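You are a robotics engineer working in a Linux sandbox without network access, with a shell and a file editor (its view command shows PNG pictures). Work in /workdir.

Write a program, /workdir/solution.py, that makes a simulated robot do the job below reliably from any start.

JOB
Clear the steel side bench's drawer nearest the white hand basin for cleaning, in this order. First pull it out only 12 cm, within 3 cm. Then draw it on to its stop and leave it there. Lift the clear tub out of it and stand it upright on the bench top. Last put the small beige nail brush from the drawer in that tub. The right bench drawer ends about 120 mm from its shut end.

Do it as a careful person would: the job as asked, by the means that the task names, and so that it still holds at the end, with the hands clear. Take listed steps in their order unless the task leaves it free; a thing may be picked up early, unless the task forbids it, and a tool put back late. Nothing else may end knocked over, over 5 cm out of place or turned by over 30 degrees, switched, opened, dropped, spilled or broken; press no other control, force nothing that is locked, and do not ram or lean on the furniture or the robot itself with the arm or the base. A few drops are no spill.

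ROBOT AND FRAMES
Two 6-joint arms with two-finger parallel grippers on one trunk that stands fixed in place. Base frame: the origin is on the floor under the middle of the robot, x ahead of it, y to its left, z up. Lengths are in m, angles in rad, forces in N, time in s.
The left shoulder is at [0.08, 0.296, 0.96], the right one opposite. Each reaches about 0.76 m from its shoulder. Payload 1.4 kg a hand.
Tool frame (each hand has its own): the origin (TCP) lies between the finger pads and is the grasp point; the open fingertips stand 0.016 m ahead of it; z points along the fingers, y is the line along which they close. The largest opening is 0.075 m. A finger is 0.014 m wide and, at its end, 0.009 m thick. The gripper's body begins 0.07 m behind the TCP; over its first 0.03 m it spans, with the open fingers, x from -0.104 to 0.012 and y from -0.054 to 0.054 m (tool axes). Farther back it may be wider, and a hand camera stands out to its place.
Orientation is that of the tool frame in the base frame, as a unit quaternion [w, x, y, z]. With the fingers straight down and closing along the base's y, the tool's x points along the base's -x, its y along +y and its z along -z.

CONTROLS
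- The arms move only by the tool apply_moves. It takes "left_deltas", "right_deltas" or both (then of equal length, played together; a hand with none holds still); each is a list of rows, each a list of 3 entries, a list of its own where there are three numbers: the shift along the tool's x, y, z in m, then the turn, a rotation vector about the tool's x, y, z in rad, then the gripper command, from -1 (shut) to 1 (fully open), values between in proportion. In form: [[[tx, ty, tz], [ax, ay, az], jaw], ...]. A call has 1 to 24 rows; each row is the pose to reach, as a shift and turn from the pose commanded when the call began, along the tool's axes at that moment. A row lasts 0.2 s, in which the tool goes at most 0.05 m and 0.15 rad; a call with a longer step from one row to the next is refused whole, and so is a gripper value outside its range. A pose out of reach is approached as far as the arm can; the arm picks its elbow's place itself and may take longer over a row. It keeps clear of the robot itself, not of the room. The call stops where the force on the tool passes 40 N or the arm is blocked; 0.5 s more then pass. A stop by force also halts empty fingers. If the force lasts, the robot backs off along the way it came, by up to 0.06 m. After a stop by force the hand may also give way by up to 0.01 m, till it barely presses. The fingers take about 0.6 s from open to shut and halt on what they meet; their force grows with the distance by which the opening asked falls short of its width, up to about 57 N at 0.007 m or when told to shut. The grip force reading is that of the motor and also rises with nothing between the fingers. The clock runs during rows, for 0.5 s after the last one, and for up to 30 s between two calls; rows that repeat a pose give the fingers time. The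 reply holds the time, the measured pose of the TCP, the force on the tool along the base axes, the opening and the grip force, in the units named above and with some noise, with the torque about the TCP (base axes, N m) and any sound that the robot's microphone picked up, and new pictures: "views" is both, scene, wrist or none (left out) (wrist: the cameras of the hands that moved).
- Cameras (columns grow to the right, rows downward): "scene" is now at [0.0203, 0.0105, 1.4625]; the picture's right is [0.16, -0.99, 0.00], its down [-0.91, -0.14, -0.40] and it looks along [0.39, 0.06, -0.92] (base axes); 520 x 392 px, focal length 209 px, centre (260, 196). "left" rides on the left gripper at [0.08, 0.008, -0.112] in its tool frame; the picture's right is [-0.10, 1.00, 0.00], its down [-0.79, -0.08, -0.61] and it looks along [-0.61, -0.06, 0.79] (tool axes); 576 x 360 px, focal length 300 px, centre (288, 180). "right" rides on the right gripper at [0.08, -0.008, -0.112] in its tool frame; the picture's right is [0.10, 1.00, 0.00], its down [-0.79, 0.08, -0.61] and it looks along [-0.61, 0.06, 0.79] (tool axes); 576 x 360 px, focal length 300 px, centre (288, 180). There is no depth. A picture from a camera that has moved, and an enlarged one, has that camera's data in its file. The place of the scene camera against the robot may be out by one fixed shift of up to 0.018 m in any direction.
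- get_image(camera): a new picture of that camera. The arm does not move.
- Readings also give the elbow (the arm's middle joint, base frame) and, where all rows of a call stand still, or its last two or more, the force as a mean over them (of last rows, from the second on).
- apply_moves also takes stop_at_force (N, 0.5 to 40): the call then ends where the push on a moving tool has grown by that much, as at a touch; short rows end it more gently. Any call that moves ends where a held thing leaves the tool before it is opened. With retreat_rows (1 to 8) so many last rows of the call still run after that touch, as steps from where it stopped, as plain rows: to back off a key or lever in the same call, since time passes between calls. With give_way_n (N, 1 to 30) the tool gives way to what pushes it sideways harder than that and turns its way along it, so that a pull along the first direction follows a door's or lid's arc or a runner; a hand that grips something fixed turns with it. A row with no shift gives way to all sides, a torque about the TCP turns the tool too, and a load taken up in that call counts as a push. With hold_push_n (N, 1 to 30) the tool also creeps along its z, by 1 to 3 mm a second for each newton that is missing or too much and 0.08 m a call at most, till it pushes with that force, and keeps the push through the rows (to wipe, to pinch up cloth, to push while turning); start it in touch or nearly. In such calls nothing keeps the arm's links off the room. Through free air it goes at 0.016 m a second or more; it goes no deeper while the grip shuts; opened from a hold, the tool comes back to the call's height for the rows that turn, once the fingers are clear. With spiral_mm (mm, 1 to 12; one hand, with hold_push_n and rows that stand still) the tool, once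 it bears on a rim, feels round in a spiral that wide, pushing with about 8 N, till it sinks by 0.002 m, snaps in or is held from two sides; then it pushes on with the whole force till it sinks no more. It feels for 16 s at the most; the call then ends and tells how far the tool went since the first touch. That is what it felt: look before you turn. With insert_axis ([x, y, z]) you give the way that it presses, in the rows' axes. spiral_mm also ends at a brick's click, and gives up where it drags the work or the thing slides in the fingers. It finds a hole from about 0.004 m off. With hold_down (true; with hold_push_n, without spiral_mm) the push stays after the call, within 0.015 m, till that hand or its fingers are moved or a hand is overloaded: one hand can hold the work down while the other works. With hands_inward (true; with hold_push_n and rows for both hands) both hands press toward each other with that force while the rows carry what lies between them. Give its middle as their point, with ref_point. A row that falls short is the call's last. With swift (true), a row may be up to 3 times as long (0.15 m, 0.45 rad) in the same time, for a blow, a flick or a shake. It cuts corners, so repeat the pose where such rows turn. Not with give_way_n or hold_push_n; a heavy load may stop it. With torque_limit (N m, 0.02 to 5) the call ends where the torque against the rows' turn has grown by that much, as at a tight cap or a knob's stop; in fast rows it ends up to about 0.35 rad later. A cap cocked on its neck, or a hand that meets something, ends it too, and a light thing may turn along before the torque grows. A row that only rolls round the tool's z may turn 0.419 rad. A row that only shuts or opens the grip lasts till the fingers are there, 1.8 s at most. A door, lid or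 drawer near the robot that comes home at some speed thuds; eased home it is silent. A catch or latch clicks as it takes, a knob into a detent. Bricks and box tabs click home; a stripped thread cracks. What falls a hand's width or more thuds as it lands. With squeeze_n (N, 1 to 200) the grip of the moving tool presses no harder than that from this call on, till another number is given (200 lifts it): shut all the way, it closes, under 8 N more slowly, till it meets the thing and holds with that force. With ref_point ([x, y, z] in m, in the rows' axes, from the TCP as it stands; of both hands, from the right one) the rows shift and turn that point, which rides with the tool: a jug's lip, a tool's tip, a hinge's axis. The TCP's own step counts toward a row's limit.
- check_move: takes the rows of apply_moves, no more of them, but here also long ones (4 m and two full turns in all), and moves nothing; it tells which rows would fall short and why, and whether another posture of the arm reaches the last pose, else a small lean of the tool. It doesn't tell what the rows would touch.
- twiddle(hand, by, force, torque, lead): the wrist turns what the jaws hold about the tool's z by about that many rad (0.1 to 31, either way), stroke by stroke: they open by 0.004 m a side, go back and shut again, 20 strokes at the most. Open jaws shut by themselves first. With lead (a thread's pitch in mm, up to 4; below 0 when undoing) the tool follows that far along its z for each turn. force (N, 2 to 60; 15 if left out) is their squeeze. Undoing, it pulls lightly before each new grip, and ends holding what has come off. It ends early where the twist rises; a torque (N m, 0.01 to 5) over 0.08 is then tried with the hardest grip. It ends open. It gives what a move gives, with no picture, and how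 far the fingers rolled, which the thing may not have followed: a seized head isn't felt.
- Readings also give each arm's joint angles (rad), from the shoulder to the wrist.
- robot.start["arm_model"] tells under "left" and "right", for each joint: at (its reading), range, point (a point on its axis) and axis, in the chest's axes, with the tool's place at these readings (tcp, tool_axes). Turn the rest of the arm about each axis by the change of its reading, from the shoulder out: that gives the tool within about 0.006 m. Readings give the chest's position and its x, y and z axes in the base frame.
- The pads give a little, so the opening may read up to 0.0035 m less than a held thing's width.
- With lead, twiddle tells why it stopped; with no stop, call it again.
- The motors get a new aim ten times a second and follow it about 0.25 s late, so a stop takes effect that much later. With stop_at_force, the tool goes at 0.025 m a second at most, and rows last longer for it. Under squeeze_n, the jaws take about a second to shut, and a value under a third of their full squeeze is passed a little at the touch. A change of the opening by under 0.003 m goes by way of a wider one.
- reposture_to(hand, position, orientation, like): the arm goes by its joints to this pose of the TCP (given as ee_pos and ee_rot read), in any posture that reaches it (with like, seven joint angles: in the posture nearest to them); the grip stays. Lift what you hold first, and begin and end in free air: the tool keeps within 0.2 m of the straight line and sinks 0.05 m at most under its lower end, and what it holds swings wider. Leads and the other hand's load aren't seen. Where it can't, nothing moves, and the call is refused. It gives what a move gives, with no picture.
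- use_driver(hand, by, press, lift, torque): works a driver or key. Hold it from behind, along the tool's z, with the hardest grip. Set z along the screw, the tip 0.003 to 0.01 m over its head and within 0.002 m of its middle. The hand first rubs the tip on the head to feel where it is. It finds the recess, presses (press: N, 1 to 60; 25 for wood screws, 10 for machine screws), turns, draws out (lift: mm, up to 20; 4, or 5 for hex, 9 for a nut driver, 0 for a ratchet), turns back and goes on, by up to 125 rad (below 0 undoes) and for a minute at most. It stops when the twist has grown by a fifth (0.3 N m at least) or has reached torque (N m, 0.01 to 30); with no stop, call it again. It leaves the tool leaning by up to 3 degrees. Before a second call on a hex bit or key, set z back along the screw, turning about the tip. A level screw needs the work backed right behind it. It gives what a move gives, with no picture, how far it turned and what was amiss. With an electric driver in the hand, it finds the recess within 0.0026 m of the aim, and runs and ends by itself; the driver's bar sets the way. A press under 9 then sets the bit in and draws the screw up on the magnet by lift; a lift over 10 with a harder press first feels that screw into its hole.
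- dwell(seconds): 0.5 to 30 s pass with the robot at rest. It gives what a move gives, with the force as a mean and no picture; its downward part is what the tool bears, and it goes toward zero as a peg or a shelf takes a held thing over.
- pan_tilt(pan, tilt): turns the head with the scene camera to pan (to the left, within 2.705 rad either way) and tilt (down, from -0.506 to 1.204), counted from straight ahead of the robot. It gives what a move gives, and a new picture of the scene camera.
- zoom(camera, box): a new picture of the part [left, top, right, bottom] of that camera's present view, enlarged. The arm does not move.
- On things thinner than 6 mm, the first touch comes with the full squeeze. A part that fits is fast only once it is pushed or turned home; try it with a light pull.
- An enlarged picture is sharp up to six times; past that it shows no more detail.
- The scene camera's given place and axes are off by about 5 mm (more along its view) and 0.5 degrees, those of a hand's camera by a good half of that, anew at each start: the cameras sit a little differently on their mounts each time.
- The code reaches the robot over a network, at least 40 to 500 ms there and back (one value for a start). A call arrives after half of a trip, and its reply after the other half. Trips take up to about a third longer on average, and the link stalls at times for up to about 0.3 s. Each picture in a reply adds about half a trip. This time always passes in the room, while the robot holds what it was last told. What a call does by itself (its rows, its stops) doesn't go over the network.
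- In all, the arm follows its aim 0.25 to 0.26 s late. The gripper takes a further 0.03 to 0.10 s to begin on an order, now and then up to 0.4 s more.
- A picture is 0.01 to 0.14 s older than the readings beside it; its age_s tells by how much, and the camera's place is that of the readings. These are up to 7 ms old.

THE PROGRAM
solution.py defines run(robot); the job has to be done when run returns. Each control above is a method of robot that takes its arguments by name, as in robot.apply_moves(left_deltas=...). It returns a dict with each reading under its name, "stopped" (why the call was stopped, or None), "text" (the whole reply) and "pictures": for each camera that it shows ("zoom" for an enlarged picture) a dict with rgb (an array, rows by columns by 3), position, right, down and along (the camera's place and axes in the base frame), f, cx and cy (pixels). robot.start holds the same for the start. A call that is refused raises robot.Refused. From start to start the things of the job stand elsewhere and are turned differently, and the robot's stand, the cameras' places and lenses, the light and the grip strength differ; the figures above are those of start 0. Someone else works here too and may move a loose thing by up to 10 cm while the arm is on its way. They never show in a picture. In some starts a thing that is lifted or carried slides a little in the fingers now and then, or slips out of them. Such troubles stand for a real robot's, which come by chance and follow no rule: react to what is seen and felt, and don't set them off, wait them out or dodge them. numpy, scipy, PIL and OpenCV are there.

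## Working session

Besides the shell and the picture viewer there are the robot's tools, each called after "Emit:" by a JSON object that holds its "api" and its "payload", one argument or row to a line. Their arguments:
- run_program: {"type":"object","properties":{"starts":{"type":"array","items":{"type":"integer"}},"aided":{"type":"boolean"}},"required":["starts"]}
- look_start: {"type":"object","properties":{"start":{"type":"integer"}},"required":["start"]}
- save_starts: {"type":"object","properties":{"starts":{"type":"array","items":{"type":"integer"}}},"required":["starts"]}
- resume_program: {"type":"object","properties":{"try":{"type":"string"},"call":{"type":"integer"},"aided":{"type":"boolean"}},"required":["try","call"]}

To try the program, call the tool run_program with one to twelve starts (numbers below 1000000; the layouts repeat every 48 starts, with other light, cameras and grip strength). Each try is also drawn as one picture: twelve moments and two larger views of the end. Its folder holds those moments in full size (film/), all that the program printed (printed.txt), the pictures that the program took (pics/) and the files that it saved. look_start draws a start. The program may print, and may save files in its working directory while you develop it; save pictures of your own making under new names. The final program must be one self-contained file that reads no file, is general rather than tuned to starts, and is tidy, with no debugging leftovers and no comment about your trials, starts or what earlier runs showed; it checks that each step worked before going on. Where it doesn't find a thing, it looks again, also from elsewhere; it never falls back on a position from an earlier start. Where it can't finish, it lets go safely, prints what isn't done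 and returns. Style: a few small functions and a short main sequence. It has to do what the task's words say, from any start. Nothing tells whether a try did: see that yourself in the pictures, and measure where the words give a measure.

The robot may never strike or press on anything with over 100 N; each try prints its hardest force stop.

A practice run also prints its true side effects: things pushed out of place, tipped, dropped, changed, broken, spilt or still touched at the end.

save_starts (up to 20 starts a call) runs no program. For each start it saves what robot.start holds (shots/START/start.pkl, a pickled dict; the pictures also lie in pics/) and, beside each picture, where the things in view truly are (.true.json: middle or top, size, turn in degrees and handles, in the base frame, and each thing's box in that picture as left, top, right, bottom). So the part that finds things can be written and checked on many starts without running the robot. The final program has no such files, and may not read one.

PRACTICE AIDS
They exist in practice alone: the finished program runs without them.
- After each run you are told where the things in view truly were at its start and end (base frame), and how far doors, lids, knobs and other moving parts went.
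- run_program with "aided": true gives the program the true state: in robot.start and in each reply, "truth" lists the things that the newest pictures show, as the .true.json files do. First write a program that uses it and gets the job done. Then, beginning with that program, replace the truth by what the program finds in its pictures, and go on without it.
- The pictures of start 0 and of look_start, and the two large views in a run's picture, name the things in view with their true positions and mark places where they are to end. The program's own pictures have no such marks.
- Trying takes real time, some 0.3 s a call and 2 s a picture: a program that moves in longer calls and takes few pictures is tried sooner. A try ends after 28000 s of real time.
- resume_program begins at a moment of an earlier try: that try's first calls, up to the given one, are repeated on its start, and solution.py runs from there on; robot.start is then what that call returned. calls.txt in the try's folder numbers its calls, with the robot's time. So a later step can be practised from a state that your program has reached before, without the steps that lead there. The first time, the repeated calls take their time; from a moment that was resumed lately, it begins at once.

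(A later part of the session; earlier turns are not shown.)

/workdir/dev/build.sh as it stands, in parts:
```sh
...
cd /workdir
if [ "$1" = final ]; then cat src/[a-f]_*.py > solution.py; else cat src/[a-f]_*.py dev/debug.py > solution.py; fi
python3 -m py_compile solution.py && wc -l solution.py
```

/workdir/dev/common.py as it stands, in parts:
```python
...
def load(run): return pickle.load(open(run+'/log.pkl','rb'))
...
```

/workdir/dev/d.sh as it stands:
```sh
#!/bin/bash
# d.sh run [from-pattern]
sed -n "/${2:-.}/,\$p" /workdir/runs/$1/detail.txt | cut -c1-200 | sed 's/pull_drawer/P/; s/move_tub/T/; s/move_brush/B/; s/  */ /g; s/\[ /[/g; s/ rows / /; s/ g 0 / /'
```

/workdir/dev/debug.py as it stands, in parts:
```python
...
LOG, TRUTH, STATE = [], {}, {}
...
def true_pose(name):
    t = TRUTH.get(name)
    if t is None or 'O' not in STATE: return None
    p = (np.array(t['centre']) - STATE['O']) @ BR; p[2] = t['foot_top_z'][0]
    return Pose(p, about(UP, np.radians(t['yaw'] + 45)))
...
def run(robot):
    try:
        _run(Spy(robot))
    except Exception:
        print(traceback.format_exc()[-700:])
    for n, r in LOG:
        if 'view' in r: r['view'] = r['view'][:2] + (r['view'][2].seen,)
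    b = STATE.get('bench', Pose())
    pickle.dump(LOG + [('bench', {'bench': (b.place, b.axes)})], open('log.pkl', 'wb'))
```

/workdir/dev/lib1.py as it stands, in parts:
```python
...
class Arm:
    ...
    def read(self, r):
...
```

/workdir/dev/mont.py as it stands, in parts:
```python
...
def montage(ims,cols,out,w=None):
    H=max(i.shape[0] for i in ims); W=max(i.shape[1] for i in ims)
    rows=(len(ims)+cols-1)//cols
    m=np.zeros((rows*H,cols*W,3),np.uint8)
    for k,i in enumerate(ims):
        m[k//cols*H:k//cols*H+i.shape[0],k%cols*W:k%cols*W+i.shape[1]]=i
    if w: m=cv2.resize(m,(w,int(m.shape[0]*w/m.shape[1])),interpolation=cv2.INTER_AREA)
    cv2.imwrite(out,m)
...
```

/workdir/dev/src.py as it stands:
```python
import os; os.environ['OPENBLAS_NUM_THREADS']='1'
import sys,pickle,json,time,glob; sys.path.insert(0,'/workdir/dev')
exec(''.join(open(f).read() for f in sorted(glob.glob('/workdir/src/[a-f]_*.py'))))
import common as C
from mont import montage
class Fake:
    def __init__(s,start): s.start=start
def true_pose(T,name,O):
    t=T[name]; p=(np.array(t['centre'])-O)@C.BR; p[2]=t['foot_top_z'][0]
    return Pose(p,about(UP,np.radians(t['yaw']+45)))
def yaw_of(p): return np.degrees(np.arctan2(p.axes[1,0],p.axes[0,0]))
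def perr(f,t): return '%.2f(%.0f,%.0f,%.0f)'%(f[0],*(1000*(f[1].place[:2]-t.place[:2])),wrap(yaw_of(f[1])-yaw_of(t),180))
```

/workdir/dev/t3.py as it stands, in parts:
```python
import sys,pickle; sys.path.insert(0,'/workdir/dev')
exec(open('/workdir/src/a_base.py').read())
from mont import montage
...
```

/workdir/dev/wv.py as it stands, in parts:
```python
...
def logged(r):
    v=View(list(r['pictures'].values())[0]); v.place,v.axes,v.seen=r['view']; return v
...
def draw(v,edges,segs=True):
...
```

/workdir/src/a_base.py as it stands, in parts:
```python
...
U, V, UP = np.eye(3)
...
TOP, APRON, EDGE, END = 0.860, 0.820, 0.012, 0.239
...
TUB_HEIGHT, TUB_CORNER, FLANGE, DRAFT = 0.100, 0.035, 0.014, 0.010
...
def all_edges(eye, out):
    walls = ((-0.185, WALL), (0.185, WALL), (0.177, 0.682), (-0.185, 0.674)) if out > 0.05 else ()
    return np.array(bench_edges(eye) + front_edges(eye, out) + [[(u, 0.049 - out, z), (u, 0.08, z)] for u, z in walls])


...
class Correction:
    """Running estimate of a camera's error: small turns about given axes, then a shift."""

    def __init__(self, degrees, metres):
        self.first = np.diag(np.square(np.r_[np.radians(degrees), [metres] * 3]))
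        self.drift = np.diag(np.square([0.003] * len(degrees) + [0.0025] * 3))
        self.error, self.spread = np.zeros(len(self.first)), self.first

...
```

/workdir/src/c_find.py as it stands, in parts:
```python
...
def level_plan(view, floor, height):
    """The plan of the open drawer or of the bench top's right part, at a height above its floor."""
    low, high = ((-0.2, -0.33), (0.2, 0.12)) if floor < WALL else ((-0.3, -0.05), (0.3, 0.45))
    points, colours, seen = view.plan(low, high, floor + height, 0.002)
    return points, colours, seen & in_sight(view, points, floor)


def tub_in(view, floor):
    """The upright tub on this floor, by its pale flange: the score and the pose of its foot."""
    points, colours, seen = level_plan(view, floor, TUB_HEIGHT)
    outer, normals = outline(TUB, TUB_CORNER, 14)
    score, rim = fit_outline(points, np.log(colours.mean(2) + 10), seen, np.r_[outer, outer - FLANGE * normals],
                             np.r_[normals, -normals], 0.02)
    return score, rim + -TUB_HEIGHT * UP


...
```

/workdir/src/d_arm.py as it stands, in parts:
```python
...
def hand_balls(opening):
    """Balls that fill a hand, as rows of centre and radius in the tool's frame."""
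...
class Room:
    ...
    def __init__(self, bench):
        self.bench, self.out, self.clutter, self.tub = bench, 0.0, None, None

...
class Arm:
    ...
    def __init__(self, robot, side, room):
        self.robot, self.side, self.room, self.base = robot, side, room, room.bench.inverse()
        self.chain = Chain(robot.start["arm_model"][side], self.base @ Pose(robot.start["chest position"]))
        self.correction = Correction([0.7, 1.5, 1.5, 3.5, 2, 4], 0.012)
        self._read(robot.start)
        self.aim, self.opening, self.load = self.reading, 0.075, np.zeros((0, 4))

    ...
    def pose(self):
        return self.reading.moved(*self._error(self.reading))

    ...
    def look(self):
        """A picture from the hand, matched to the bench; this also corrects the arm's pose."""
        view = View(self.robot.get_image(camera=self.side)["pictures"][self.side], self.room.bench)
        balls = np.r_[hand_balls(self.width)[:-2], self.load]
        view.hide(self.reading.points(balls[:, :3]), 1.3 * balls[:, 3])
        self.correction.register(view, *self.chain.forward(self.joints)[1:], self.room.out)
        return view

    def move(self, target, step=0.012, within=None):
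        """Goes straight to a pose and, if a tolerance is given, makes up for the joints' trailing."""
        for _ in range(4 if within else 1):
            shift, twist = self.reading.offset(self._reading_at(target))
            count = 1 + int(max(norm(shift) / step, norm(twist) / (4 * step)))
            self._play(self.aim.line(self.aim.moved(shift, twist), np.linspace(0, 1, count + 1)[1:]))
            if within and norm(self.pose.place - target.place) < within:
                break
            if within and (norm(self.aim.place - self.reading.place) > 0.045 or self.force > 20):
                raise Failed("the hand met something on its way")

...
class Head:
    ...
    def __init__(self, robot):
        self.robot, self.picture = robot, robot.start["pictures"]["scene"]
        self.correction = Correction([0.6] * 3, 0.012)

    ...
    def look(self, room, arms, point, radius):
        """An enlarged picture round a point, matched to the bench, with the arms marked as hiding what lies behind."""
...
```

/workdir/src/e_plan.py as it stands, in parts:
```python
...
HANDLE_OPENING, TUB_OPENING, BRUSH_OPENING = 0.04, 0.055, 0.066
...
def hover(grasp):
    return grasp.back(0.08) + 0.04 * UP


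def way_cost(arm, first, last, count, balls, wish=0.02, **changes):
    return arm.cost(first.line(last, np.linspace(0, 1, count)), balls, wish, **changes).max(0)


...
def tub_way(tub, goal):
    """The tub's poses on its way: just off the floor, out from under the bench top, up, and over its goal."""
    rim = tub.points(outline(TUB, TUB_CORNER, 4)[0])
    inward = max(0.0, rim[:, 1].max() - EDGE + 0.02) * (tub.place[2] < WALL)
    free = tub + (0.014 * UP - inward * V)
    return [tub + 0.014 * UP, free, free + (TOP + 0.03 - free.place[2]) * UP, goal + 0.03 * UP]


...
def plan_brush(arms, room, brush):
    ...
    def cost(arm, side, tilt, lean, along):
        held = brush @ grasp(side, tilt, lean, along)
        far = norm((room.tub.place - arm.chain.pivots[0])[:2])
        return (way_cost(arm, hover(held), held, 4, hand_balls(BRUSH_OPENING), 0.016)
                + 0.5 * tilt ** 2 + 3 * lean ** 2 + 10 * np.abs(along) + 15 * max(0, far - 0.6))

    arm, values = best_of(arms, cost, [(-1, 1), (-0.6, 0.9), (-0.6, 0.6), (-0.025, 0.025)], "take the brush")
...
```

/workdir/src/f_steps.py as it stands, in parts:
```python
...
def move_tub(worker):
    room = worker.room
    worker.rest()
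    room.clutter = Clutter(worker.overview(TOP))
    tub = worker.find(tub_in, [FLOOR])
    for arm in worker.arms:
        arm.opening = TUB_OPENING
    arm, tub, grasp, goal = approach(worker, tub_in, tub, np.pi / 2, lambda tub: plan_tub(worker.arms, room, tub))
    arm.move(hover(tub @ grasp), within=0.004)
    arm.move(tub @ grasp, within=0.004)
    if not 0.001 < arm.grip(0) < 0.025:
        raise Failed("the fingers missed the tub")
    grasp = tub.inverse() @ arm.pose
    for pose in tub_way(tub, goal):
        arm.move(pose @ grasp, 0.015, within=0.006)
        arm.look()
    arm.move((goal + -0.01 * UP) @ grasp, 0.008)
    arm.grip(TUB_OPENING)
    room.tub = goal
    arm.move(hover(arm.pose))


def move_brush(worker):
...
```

View /workdir/runs/013_start14/film.png

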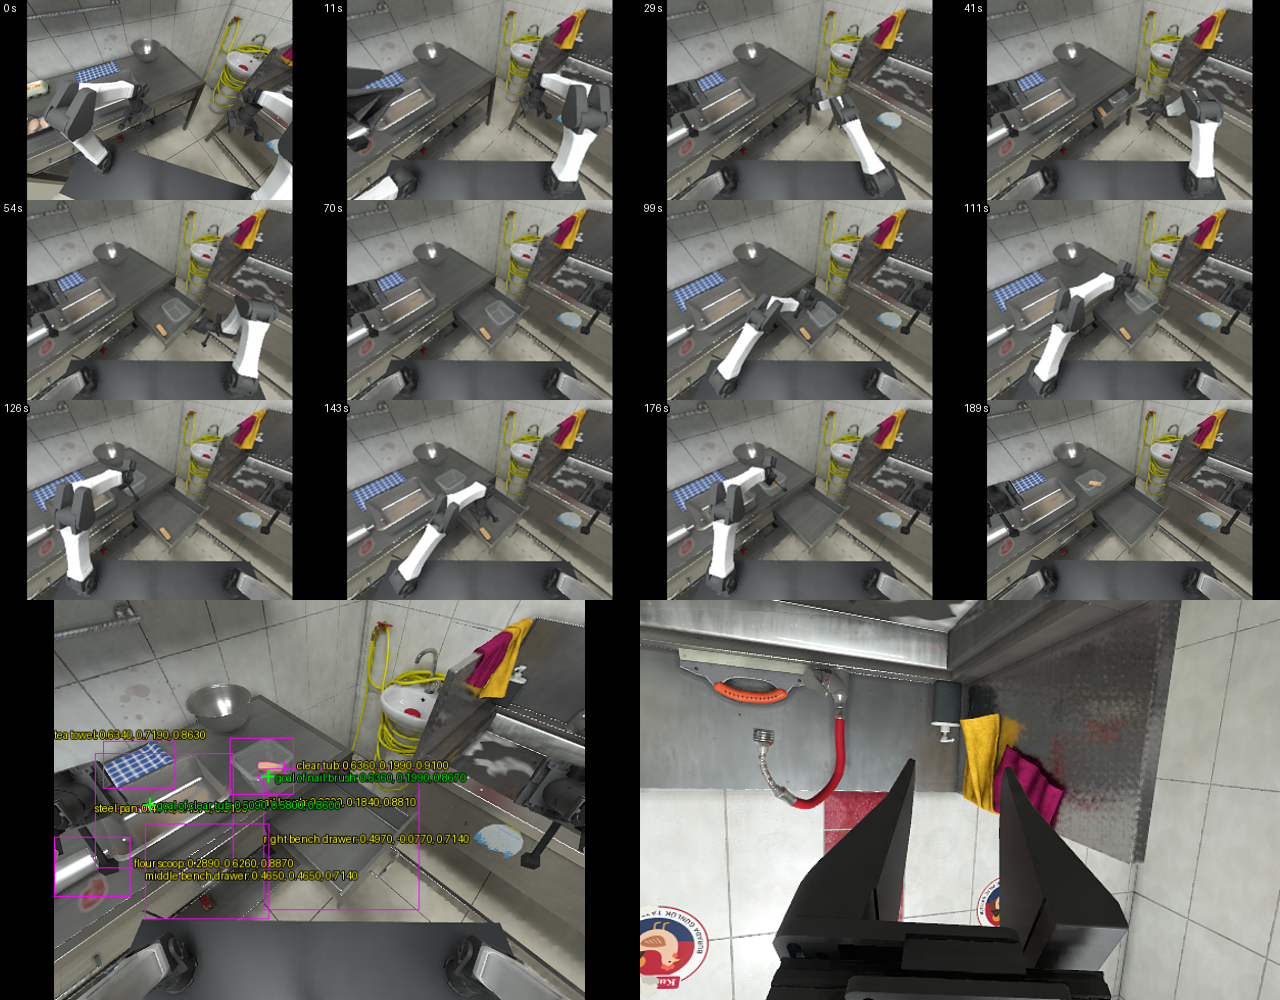

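```bash
cd /workdir; python3 - <<'E'
f=open('src/f_steps.py').read()
f=f.replace("""        arm.move(pose @ grasp, 0.015, within=0.006)
        arm.look()
""","""        arm.move(pose @ grasp, 0.015, within=0.007)
""")
f=f.replace("""    arm.move(hover(arm.pose))
    release =""","""    arm.move(hover(arm.pose))
    arm.move(raised(arm.pose), 0.02)
    release =""")
open('src/f_steps.py','w').write(f)
e=open('src/e_plan.py').read()
e=e.replace("(TOP + 0.03 - free.place[2]) * UP, goal + 0.03 * UP]","(TOP + 0.04 - free.place[2]) * UP, goal + 0.04 * UP]")
e=e.replace('''def way_cost(''','''def raised(pose):
    return pose + np.maximum(TOP + 0.1 - pose.place[..., 2:], 0) * UP


def way_cost(''')
e=e.replace('''        return (way_cost(arm, hover(held), held, 4, hand_balls(BRUSH_OPENING), 0.016)
''','''        return (way_cost(arm, hover(held), held, 4, hand_balls(BRUSH_OPENING), 0.016)
                + way_cost(arm, hover(held), raised(hover(held)), 3, hand_balls(BRUSH_OPENING))
''')
open('src/e_plan.py','w').write(e)
c=open('src/c_find.py').read()
c=c.replace("""    points, colours, seen = level_plan(view, floor, TUB_HEIGHT)
""","""    height = TUB_HEIGHT - 0.004
    points, colours, seen = level_plan(view, floor, height)
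""").replace("rim + -TUB_HEIGHT * UP","rim + -height * UP")
open('src/c_find.py','w').write(c)
d=open('src/d_arm.py').read()
d=d.replace("range(4 if within else 1)","range(5 if within else 1)").replace("> 0.045 or self.force > 20","> 0.07 or self.force > 22")
d=d.replace("Correction([0.7, 1.5, 1.5, 3.5, 2, 4], 0.012)","Correction([0.7, 1.0, 1.0, 3.5, 2, 4], 0.008, 0.2)").replace("Correction([0.6] * 3, 0.012)","Correction([0.6] * 3, 0.012, 0.03)")
open('src/d_arm.py','w').write(d)
a=open('src/a_base.py').read()
a=a.replace("def __init__(self, degrees, metres):","def __init__(self, degrees, metres, drift):").replace("self.drift = np.diag(np.square([0.003] * len(degrees) + [0.0025] * 3))","self.drift = drift ** 2 * self.first")
open('src/a_base.py','w').write(a)
g=open('dev/debug.py').read()
g=g.replace("""    for n, r in LOG:
""","""    if TRUTH:
        t, b = true_pose('clear tub'), true_pose('nail brush')
        if t and b: print('END out', TRUTH['right bench drawer']['now'], 'tub', t.place, TRUTH['clear tub']['tilt'], 'brush', b.place - t.place)
    for n, r in LOG:
""")
open('dev/debug.py','w').write(g)
E
dev/build.sh
```

```text
1059 solution.py
```

Emit:
{"api": "run_program", "payload": {
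  "starts": [0,1,2,3,19,26],
  "aided": true
}}

```text
start 0: the program ran to its end; ended at 161 s after 76 calls; force stops 0; side effects: bench drawer right is still touched; picture: runs/014_start0/film.png
truly, at the start (base frame, m): right bench drawer middle [0.787, 0.142, 0.714], slid to 0.0 (shut 0.0, open 0.36); steel pan middle [0.496, 0.422, 0.91], turned -45.0 degrees; middle bench drawer middle [0.5, 0.429, 0.714], slid to 0.0 (shut 0.0, open 0.36); flour scoop middle [0.325, 0.591, 0.887], turned -43.0 degrees
truly, at the end (base frame, m): right bench drawer middle [0.533, -0.112, 0.714], slid to 0.36 (shut 0.0, open 0.36); clear tub middle [0.713, 0.148, 0.91], turned -35.0 degrees; side bench top [0.544, 0.544, 0.86], turned -135.0 degrees; nail brush middle [0.421, -0.051, 0.698], turned 100.0 degrees
truly, parts that move: right bench drawer slides from 0 (shut) to 360 (open) mm: 0 at the start, 0 to 360 on the way, 360 at the end; middle bench drawer slides from 0 (shut) to 360 (open) mm: 0 at the start, 0 to 0 on the way, 0 at the end
failed at 160: the hand met something on its way
Not done: the hand met something on its way
END out 0.36 tub [-0.057  0.158  0.86 ] 0 brush [-0.066 -0.347 -0.179]

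start 1: the program ran to its end; ended at 119 s after 64 calls; force stops 0; side effects: none; picture: runs/014_start1/film.png
truly, at the start (base frame, m): right bench drawer middle [0.822, 0.178, 0.714], slid to 0.0 (shut 0.0, open 0.36); steel pan middle [0.532, 0.457, 0.91], turned -45.0 degrees; middle bench drawer middle [0.535, 0.465, 0.714], slid to 0.0 (shut 0.0, open 0.36)
truly, at the end (base frame, m): right bench drawer middle [0.568, -0.077, 0.714], slid to 0.36 (shut 0.0, open 0.36); clear tub middle [0.654, 0.202, 0.913], turned -71.0 degrees; side bench top [0.58, 0.58, 0.86], turned -135.0 degrees; nail brush middle [0.525, 0.069, 0.698], turned -44.0 degrees; steel pan middle [0.532, 0.457, 0.91], turned -45.0 degrees; flour scoop middle [0.36, 0.626, 0.887], turned -43.0 degrees; middle bench drawer middle [0.535, 0.465, 0.714], slid to 0.0 (shut 0.0, open 0.36)
truly, parts that move: right bench drawer slides from 0 (shut) to 360 (open) mm: 0 at the start, 0 to 360 on the way, 360 at the end; middle bench drawer slides from 0 (shut) to 360 (open) mm: 0 at the start, 0 to 0 on the way, 0 at the end
failed at 118: a thing was not found
Not done: a thing was not found
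END out 0.36 tub [-0.136  0.104  0.859] 3 brush [ 0.003 -0.185 -0.178]

start 2: the program ran to its end; ended at 93 s after 40 calls; force stops 0; side effects: spare gastro tub was dragged, not carried; picture: runs/014_start2/film.png
truly, at the start (base frame, m): right bench drawer middle [0.787, 0.213, 0.714], slid to 0.0 (shut 0.0, open 0.36); steel pan middle [0.496, 0.492, 0.91], turned -45.0 degrees; middle bench drawer middle [0.5, 0.5, 0.714], slid to 0.0 (shut 0.0, open 0.36)
truly, at the end (base frame, m): right bench drawer middle [0.533, -0.042, 0.714], slid to 0.36 (shut 0.0, open 0.36); clear tub middle [0.614, -0.065, 0.731], turned 33.0 degrees; side bench top [0.544, 0.615, 0.86], turned -135.0 degrees; nail brush middle [0.404, -0.009, 0.698], turned 80.0 degrees
truly, parts that move: right bench drawer slides from 0 (shut) to 360 (open) mm: 0 at the start, 0 to 360 on the way, 360 at the end; middle bench drawer slides from 0 (shut) to 360 (open) mm: 0 at the start, 0 to 0 on the way, 0 at the end
failed at 91: a thing was lost from sight
Not done: a thing was lost from sight
END out 0.36 tub [ 0.074 -0.112  0.681] 0 brush [-0.188 -0.109  0.   ]

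start 3: the program ran to its end; ended at 102 s after 57 calls; force stops 0; side effects: spare gastro tub was dragged, not carried; picture: runs/014_start3/film.png
truly, at the start (base frame, m): right bench drawer middle [0.787, 0.213, 0.714], slid to 0.0 (shut 0.0, open 0.36); steel pan middle [0.496, 0.492, 0.91], turned -45.0 degrees; middle bench drawer middle [0.5, 0.5, 0.714], slid to 0.0 (shut 0.0, open 0.36)
truly, at the end (base frame, m): right bench drawer middle [0.533, -0.042, 0.714], slid to 0.36 (shut 0.0, open 0.36); clear tub middle [0.571, -0.019, 0.731], turned 116.0 degrees; side bench top [0.544, 0.615, 0.86], turned -135.0 degrees; nail brush middle [0.392, 0.0, 0.698], turned 155.0 degrees
truly, parts that move: right bench drawer slides from 0 (shut) to 360 (open) mm: 0 at the start, 0 to 360 on the way, 360 at the end; middle bench drawer slides from 0 (shut) to 360 (open) mm: 0 at the start, 0 to 0 on the way, 0 at the end
failed at 102: the left arm was stopped (stopped in row 8 (left hand): the held thing left the tool; the commanded pose is now the measured one)
Not done: the left arm was stopped (stopped in row 8 (left hand): the held thing left the tool; the commanded pose is now the measured one)
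END out 0.36 tub [ 0.011 -0.11   0.681] 0 brush [-0.14  -0.113  0.   ]

start 19: the program ran to its end; ended at 68 s after 36 calls; force stops 0; side effects: spare gastro tub was dragged, not carried; picture: runs/014_start19/film.png
truly, at the start (base frame, m): right bench drawer middle [0.858, 0.072, 0.714], slid to 0.0 (shut 0.0, open 0.36); steel pan middle [0.567, 0.351, 0.91], turned -45.0 degrees; flour scoop middle [0.395, 0.52, 0.887], turned -43.0 degrees; middle bench drawer middle [0.571, 0.359, 0.714], slid to 0.0 (shut 0.0, open 0.36); left bench drawer middle [0.284, 0.646, 0.714], slid to 0.0 (shut 0.0, open 0.36); tray of chicken breast middle [0.233, 0.681, 0.884], turned -47.0 degrees
truly, at the end (base frame, m): right bench drawer middle [0.603, -0.183, 0.714], slid to 0.36 (shut 0.0, open 0.36); clear tub middle [0.725, -0.141, 0.731], turned 147.0 degrees; side bench top [0.615, 0.474, 0.86], turned -135.0 degrees; nail brush middle [0.453, -0.163, 0.698], turned 177.0 degrees; flour scoop middle [0.395, 0.52, 0.887], turned -43.0 degrees; steel pan middle [0.567, 0.351, 0.91], turned -45.0 degrees; tray of chicken breast middle [0.233, 0.681, 0.884], turned -47.0 degrees; left bench drawer middle [0.284, 0.646, 0.714], slid to 0.0 (shut 0.0, open 0.36); middle bench drawer middle [0.571, 0.359, 0.714], slid to 0.0 (shut 0.0, open 0.36)
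truly, parts that move: right bench drawer slides from 0 (shut) to 360 (open) mm: 0 at the start, 0 to 360 on the way, 360 at the end; middle bench drawer slides from 0 (shut) to 360 (open) mm: 0 at the start, 0 to 0 on the way, 0 at the end; left bench drawer slides from 0 (shut) to 360 (open) mm: 0 at the start, 0 to 0 on the way, 0 at the end
failed at 67: there is no safe way to move the tub
Not done: there is no safe way to move the tub
END out 0.36 tub [ 0.057 -0.038  0.681] 0 brush [-0.177 -0.208  0.   ]

start 26: the program ran to its end; ended at 171 s after 86 calls; force stops 0; side effects: none; picture: runs/014_start26/film.png
truly, at the start (base frame, m): right bench drawer middle [0.787, 0.284, 0.714], slid to 0.0 (shut 0.0, open 0.36); steel pan middle [0.496, 0.563, 0.91], turned -45.0 degrees; middle bench drawer middle [0.5, 0.571, 0.714], slid to 0.0 (shut 0.0, open 0.36); flour scoop middle [0.325, 0.732, 0.887], turned -43.0 degrees
truly, at the end (base frame, m): right bench drawer middle [0.534, 0.03, 0.714], slid to 0.3585 (shut 0.0, open 0.36); clear tub middle [0.65, 0.297, 0.91], turned 66.0 degrees; nail brush middle [0.686, 0.283, 0.881], turned 64.0 degrees; steel pan middle [0.496, 0.563, 0.91], turned -45.0 degrees; flour scoop middle [0.325, 0.732, 0.887], turned -43.0 degrees; middle bench drawer middle [0.5, 0.571, 0.714], slid to 0.0 (shut 0.0, open 0.36)
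truly, parts that move: right bench drawer slides from 0 (shut) to 360 (open) mm: 0 at the start, 0 to 360 on the way, 358.5 at the end; middle bench drawer slides from 0 (shut) to 360 (open) mm: 0 at the start, 0 to 0 on the way, 0 at the end
END out 0.3585 tub [-0.106  0.119  0.86 ] 0 brush [0.035 0.016 0.004]
```

```bash
cd /workdir; echo == 0; dev/d.sh 014_start0 plan_brush | cut -c1-130; echo == 1; dev/d.sh 014_start1 plan_tub | cut -c1-130; echo == 2;  dev/d.sh 014_start2 plan_tub | cut -c1-130; echo == 3;  dev/d.sh 014_start3 plan_tub | cut -c1-130;  echo == 19; dev/d.sh 014_start19 plan_tub
```

```text
== 0
 133 search plan_brush 1.7 [1. 0.13 0.18 -0.01] 1.4s
 133 search plan_brush 3.6 [0.36 -0.35 -0.19 0.01] 1.4s
 133 search approach 0.2 [0.15 -0.07 -0.07 0.03 0.15 -0.02] 0.7s
 144 #67 B.approach.travel l 23 f [-9 1 0] w 0.0662 at [-0.133 -0.198 0.827] lag [0 -2 -2] 1
 145 #68 B.approach.move l 1 f [-6 1 0] w 0.0662 at [-0.132 -0.199 0.825] lag [-1 -2 -3] 1
 145 reg 78 [0.2 -0.1 -0.2 1. 3.6 -4. ] [-6. 2. -7.]
 145 find nail brush hand 0.681 0.49 [-0.124 -0.178 0.681] 144 err [-2. 11. 0.] -1 tilt 0
 145 reg 157 [0.2 -0.1 -0.1] [-3. 3. 3.]
 145 find nail brush head 0.681 0.14 [-0.138 -0.196 0.681] 102 err [-16. -7. 0.] -43 tilt 0
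 145 search plan_brush 2.1 [0.59 0.08 0.31 -0. ] 1.2s
 145 search plan_brush 2.8 [0.64 -0.18 -0.01 0. ] 1.1s
 145 search approach 0.3 [-0.02 -0.21 -0.04 -0.09 0.02 -0.08] 0.6s
 154 #71 B.approach.travel l 13 f [2 -1 0] w 0.0662 at [-0.134 -0.196 0.832] lag [-5 -1 -7] 1
 155 #72 B.approach.move l 1 f [-6 1 1] w 0.0662 at [-0.142 -0.197 0.824] lag [-3 -1 -5] 1
 155 reg 95 [0.2 -0.1 -0.3 1. 3.7 -4. ] [-7. 2. -7.]
 155 find nail brush hand 0.681 0.58 [-0.12 -0.18 0.681] 141 err [2. 9. 0.] -4 tilt 0
 155 reg 153 [0.2 -0.2 -0.1] [-3. 4. 3.]
 155 find nail brush head 0.681 0.17 [-0.106 -0.18 0.681] 3 err [16. 9. 0.] 38 tilt 0
 158 #75 B.move l 2 f [-5 1 2] w 0.0662 at [-0.14 -0.197 0.824] lag [1 -2 -4] 1
 160 #76 B.move l 10 f [-13 1 20] w 0.0662 at [-0.126 -0.193 0.756] lag [11 8 -51] 3
 160 FAILED the hand met something on its way
== 1
 63 search plan_tub 4.4 [7.56 1.06 -0.02 -0.14 0.1 0.95] 6.6s
 63 search plan_tub 77.2 [8. 1.1 -0.02 -0.13 0.08 0.78] 8.5s
 63 search approach 0.1 [0.04 -0.02 -0.1 -0.07 -0.04 -0.05] 0.7s
 80 #38 T.approach.travel l 3 f [-5 0 2] w 0.0552 at [-0.027 -0.226 0.835] lag [1 0 0] 0
 81 #39 T.approach.move l 1 f [-4 1 1] w 0.0552 at [-0.025 -0.225 0.837] lag [0 0 -2] 1
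 81 reg 58 [0.1 0.2 0.1 1.5 2.5 -0. ] [1. -6. -1.]
 81 find clear tub hand 0.681 0.33 [0.028 -0.152 0.681] 9 err [5. -16. 0.] -89 tilt 0
 81 reg 152 [-0.2 -0.1 -0.1] [4. 7. -7.]
 81 find clear tub head 0.681 0.21 [0.024 -0.136 0.681] 99 err [1. 0. 0.] 1 tilt 0
 84 #42 T.move l 2 f [-8 0 2] w 0.0552 at [-0.022 -0.239 0.836] lag [3 -3 -2] 0
 85 #43 T.move l 1 f [-9 1 2] w 0.0552 at [-0.017 -0.24 0.836] lag [2 -4 -3] 1
 87 #44 T.move l 9 f [-11 -1 3] w 0.0552 at [0.053 -0.237 0.762] lag [-1 2 -9] 1
 88 #45 T.move l 1 f [-7 0 2] w 0.0552 at [0.051 -0.23 0.752] lag [-1 2 -5] 1
 90 #46 T.grip l 5 f [-6 -1 3] w 0.0167 g 56 at [0.051 -0.227 0.753] lag [-1 -1 -6] 2
 90 #47 T.move l 1 f [9 0 -4] w 0.0166 g 56 at [0.051 -0.227 0.754] lag [-1 -1 7] 1
 91 #48 T.move l 1 f [0 0 -2] w 0.0165 g 56 at [0.045 -0.229 0.758] lag [4 1 16] 1
 92 #49 T.move l 1 f [0 0 -4] w 0.0165 g 56 at [0.046 -0.227 0.759] lag [9 1 24] 3
 93 #50 T.move l 1 f [10 0 -6] w 0.0165 g 56 at [0.046 -0.228 0.761] lag [14 2 30] 4
 94 #51 T.move l 1 f [-12 -1 0] w 0.0165 g 56 at [0.048 -0.229 0.763] lag [17 3 34] 5
 94 #52 T.move l 1 f [-9 0 0] w 0.0165 g 56 at [0.052 -0.228 0.769] lag [16 4 31] 5
 98 #53 T.move l 14 f [-14 0 -6] w 0.0165 g 56 at [0.061 -0.227 0.983] lag [7 4 20] 4
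 99 #54 T.move l 1 f [19 1 -1] w 0.0165 g 56 at [0.05 -0.227 0.952] lag [7 4 39] 6
 100 #55 T.move l 2 f [3 -1 -5] w 0.0165 g 56 at [0.05 -0.227 0.961] lag [8 4 50] 7
 100 #56 T.move l 1 f [0 0 -6] w 0.0165 g 56 at [0.051 -0.227 0.971] lag [8 3 51] 7
 105 #57 T.move l 22 f [-15 -6 -7] w 0.0165 g 56 at [-0.06 0.075 1.004] lag [0 7 19] 3
 107 #58 T.move l 3 f [-4 -2 -2] w 0.0165 g 56 at [-0.066 0.08 0.975] lag [-1 6 15] 3
 109 #59 T.move l 7 f [10 2 3] w 0.0165 g 56 at [-0.068 0.083 0.938] lag [-1 1 -2] 1
 110 #60 T.grip l 5 f [3 0 0] w 0.0545 at [-0.067 0.083 0.937] lag [-1 1 -1] 1
 113 #61 T.move l 9 f [7 3 2] w 0.0545 at [-0.097 0.023 1.008] lag [-3 -2 5] 0
 113 search rest 0.1 [0. 0.06 -0.13 -0.04 -0.03 0.01] 0.6s
 118 #62 B.rest.rest.travel l 18 f [4 4 4] w 0.0545 at [-0.531 0.067 1.089] lag [-2 -3 -4] 1
 118 reg 142 [-0.2 -0.1 -0.1] [4. 7. -7.]
 118 find clear tub head 0.86 0.62 [-0.14 0.1 0.86] 153 err [-4. -4. 1.] -1 tilt 3
 118 reg 198 [-0.2 -0.1 -0.1] [3. 7. -7.]
 118 find nail brush head 0.681 0.40 [-0.134 -0.084 0.681] 3 err [-0. -3. 0.] 2 tilt 0
 118 FAILED a thing was not found
== 2
 74 search plan_tub 1.6 [7.9 0.92 -0.02 -0.13 0.12 1.13] 5.5s
 74 search plan_tub 54.8 [0. 1.1 -0.02 -0.12 0.08 0.61] 4.1s
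 74 search approach 0.2 [0.13 -0.05 -0.01 -0.04 -0.06 0.04] 0.5s
 90 #37 T.approach.travel l 21 f [-8 -1 2] w 0.0550 at [-0.003 -0.18 0.846] lag [4 -2 -2] 1
 91 #38 T.approach.move l 1 f [0 0 0] w 0.0550 at [0.002 -0.18 0.846] lag [2 -3 -3] 1
 91 reg 75 [-0.3 0.7 -0.1 1.3 1.5 -2.2] [11. 6. -3.]
 91 find clear tub hand 0.681 0.27 [0.048 -0.09 0.681] 168 err [-26. 22. 0.] -90 tilt 0
 91 reg 162 [-0.5 0.3 -0.2] [-0. 4. 2.]
 91 find clear tub head 0.681 0.18 [0.066 -0.116 0.681] 165 err [-8. -4. 0.] 87 tilt 0
 91 FAILED a thing was lost from sight
== 3
 63 search plan_tub 1.4 [6.46 0.91 -0.02 -0.11 0.13 0.8 ] 3.8s
 63 search plan_tub 65.7 [7.34 1.1 -0.02 -0.13 0.08 -0.16] 3.9s
 63 search approach 0.4 [0.21 -0.28 -0.18 -0.01 -0.02 -0.08] 0.5s
 81 #38 T.approach.travel l 10 f [-3 -1 2] w 0.0552 at [-0.038 -0.064 0.846] lag [5 -3 -1] 1
 82 #39 T.approach.move l 1 f [-1 0 1] w 0.0552 at [-0.031 -0.067 0.847] lag [2 -3 -3] 1
 82 reg 82 [-0.1 0.8 -0.2 -0.6 0.5 2.5] [15. 7. -4.]
 82 find clear tub hand 0.681 0.23 [0.046 -0.002 0.681] 72 err [-5. 18. 0.] -90 tilt 0
 82 reg 185 [-0.4 0.3 -0.3] [-1. 3. 7.]
 82 find clear tub head 0.681 0.38 [0.048 -0.02 0.681] 162 err [-3. -0. 0.] 0 tilt 0
 85 #42 T.move l 2 f [9 5 -2] w 0.0552 at [-0.032 -0.075 0.834] lag [1 0 8] 1
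 86 #43 T.move l 1 f [0 1 -2] w 0.0552 at [-0.034 -0.073 0.844] lag [2 1 8] 1
 88 #44 T.move l 10 f [-7 -2 2] w 0.0552 at [0.025 -0.089 0.767] lag [4 -1 -3] 0
 89 #45 T.move l 1 f [-3 0 3] w 0.0552 at [0.028 -0.09 0.758] lag [3 -2 -5] 0
 91 #46 T.grip l 5 f [-6 -1 2] w 0.0169 g 52 at [0.031 -0.087 0.761] lag [1 -5 -8] 1
 92 #47 T.move l 1 f [-1 1 -2] w 0.0169 g 52 at [0.031 -0.087 0.762] lag [0 -5 5] 1
 92 #48 T.move l 1 f [1 1 -3] w 0.0168 g 52 at [0.027 -0.088 0.765] lag [4 -4 15] 1
 93 #49 T.move l 1 f [4 2 -5] w 0.0168 g 52 at [0.027 -0.089 0.769] lag [8 -2 21] 2
 94 #50 T.move l 1 f [1 0 -5] w 0.0168 g 52 at [0.026 -0.088 0.769] lag [12 -1 28] 3
 95 #51 T.move l 1 f [2 1 -6] w 0.0168 g 52 at [0.027 -0.089 0.769] lag [16 1 34] 5
 96 #52 T.move l 6 f [7 3 -1] w 0.0163 g 52 at [0.04 -0.166 0.79 ] lag [7 -3 19] 3
 98 #53 T.move l 2 f [11 3 0] w 0.0163 g 52 at [0.04 -0.167 0.79 ] lag [-3 -6 4] 1
 98 #54 T.move l 2 f [3 0 -1] w 0.0163 g 52 at [0.039 -0.167 0.788] lag [-11 -8 -9] 4
 100 #55 T.move l 2 f [2 1 2] w 0.0163 g 52 at [0.038 -0.168 0.788] lag [-18 -9 -22] 6
 100 #56 T.move l 1 f [2 1 4] w 0.0163 g 52 at [0.037 -0.169 0.787] lag [-24 -9 -34] 7
 102 TEXT stopped in row 8 (left hand): the held thing left the tool; the commanded pose is now the measured one
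 102 FAILED the left arm was stopped (stopped in row 8 (left hand): the held thing left the tool; the commanded pose is now the me
== 19
 67 search plan_tub 186.6 [4.42 1.1 -0.02 -0.11 0.12 0.03] 4.7s
 67 search plan_tub 30.4 [1.92 1.1 -0.02 -0.12 0.08 0.11] 6.8s
 67 FAILED there is no safe way to move the tub
```

```bash
cd /workdir; python3 dev/wv.py 3 1 014_start0 014_start2 014_start3 014_start1; python3 - <<'E'
exec(open('/workdir/dev/wv.py').read().split("if __name__")[0])
ims=[]
for run,k in (('014_start0',-1),('014_start2',-1),('014_start3',-1),('014_start1',-1)):
    L=C.load('runs/'+run); idx=[i for i,(n,r) in enumerate(L) if 'view' in r and 'left' in r['pictures']]
    v=logged(L[idx[k]][1]); ims.append(draw(v,all_edges(v.place,0.36)))
for run in ('014_start0','014_start3'):
    ims.append(cv2.imread(sorted(glob.glob('runs/%s/film/*'%run))[-1]))
montage(ims,3,'view/a.png')
E
ls runs/014_start3/film
```

```text
014_start0 [(2, '__init__', 'z'), (7, 'pull_drawe', 'r'), (9, 'pull_drawe', 'r'), (17, 'pull_drawe', 'z'), (19, 'pull_drawe', 'r'), (21, 'pull_drawe', 'r'), (33, 'pull_drawe', 'z'), (35, 'move_tub', 'z'), (36, 'move_tub', 'z'), (40, 'move_tub', 'l'), (41, 'move_tub', 'z'), (65, 'move_brush', 'z'), (66, 'move_brush', 'z'), (69, 'move_brush', 'l'), (70, 'move_brush', 'z'), (73, 'move_brush', 'l'), (74, 'move_brush', 'z')]
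014_start2 [(2, '__init__', 'z'), (7, 'pull_drawe', 'r'), (9, 'pull_drawe', 'r'), (17, 'pull_drawe', 'z'), (19, 'pull_drawe', 'r'), (21, 'pull_drawe', 'r'), (33, 'pull_drawe', 'z'), (35, 'move_tub', 'z'), (36, 'move_tub', 'z'), (39, 'move_tub', 'l'), (40, 'move_tub', 'z')]
014_start3 [(2, '__init__', 'z'), (7, 'pull_drawe', 'r'), (9, 'pull_drawe', 'r'), (17, 'pull_drawe', 'z'), (19, 'pull_drawe', 'r'), (21, 'pull_drawe', 'r'), (33, 'pull_drawe', 'z'), (35, 'move_tub', 'z'), (36, 'move_tub', 'z'), (40, 'move_tub', 'l'), (41, 'move_tub', 'z')]
014_start1 [(2, '__init__', 'z'), (7, 'pull_drawe', 'r'), (9, 'pull_drawe', 'r'), (17, 'pull_drawe', 'z'), (19, 'pull_drawe', 'r'), (21, 'pull_drawe', 'r'), (33, 'pull_drawe', 'z'), (35, 'move_tub', 'z'), (36, 'move_tub', 'z'), (40, 'move_tub', 'l'), (41, 'move_tub', 'z'), (63, 'move_brush', 'z'), (64, 'move_brush', 'z')]
00_0s.png
01_3s.png
02_19s.png
03_24s.png
04_37s.png
05_44s.png
06_55s.png
07_63s.png
08_85s.png
09_91s.png
10_102s.png
11_102s.png
```

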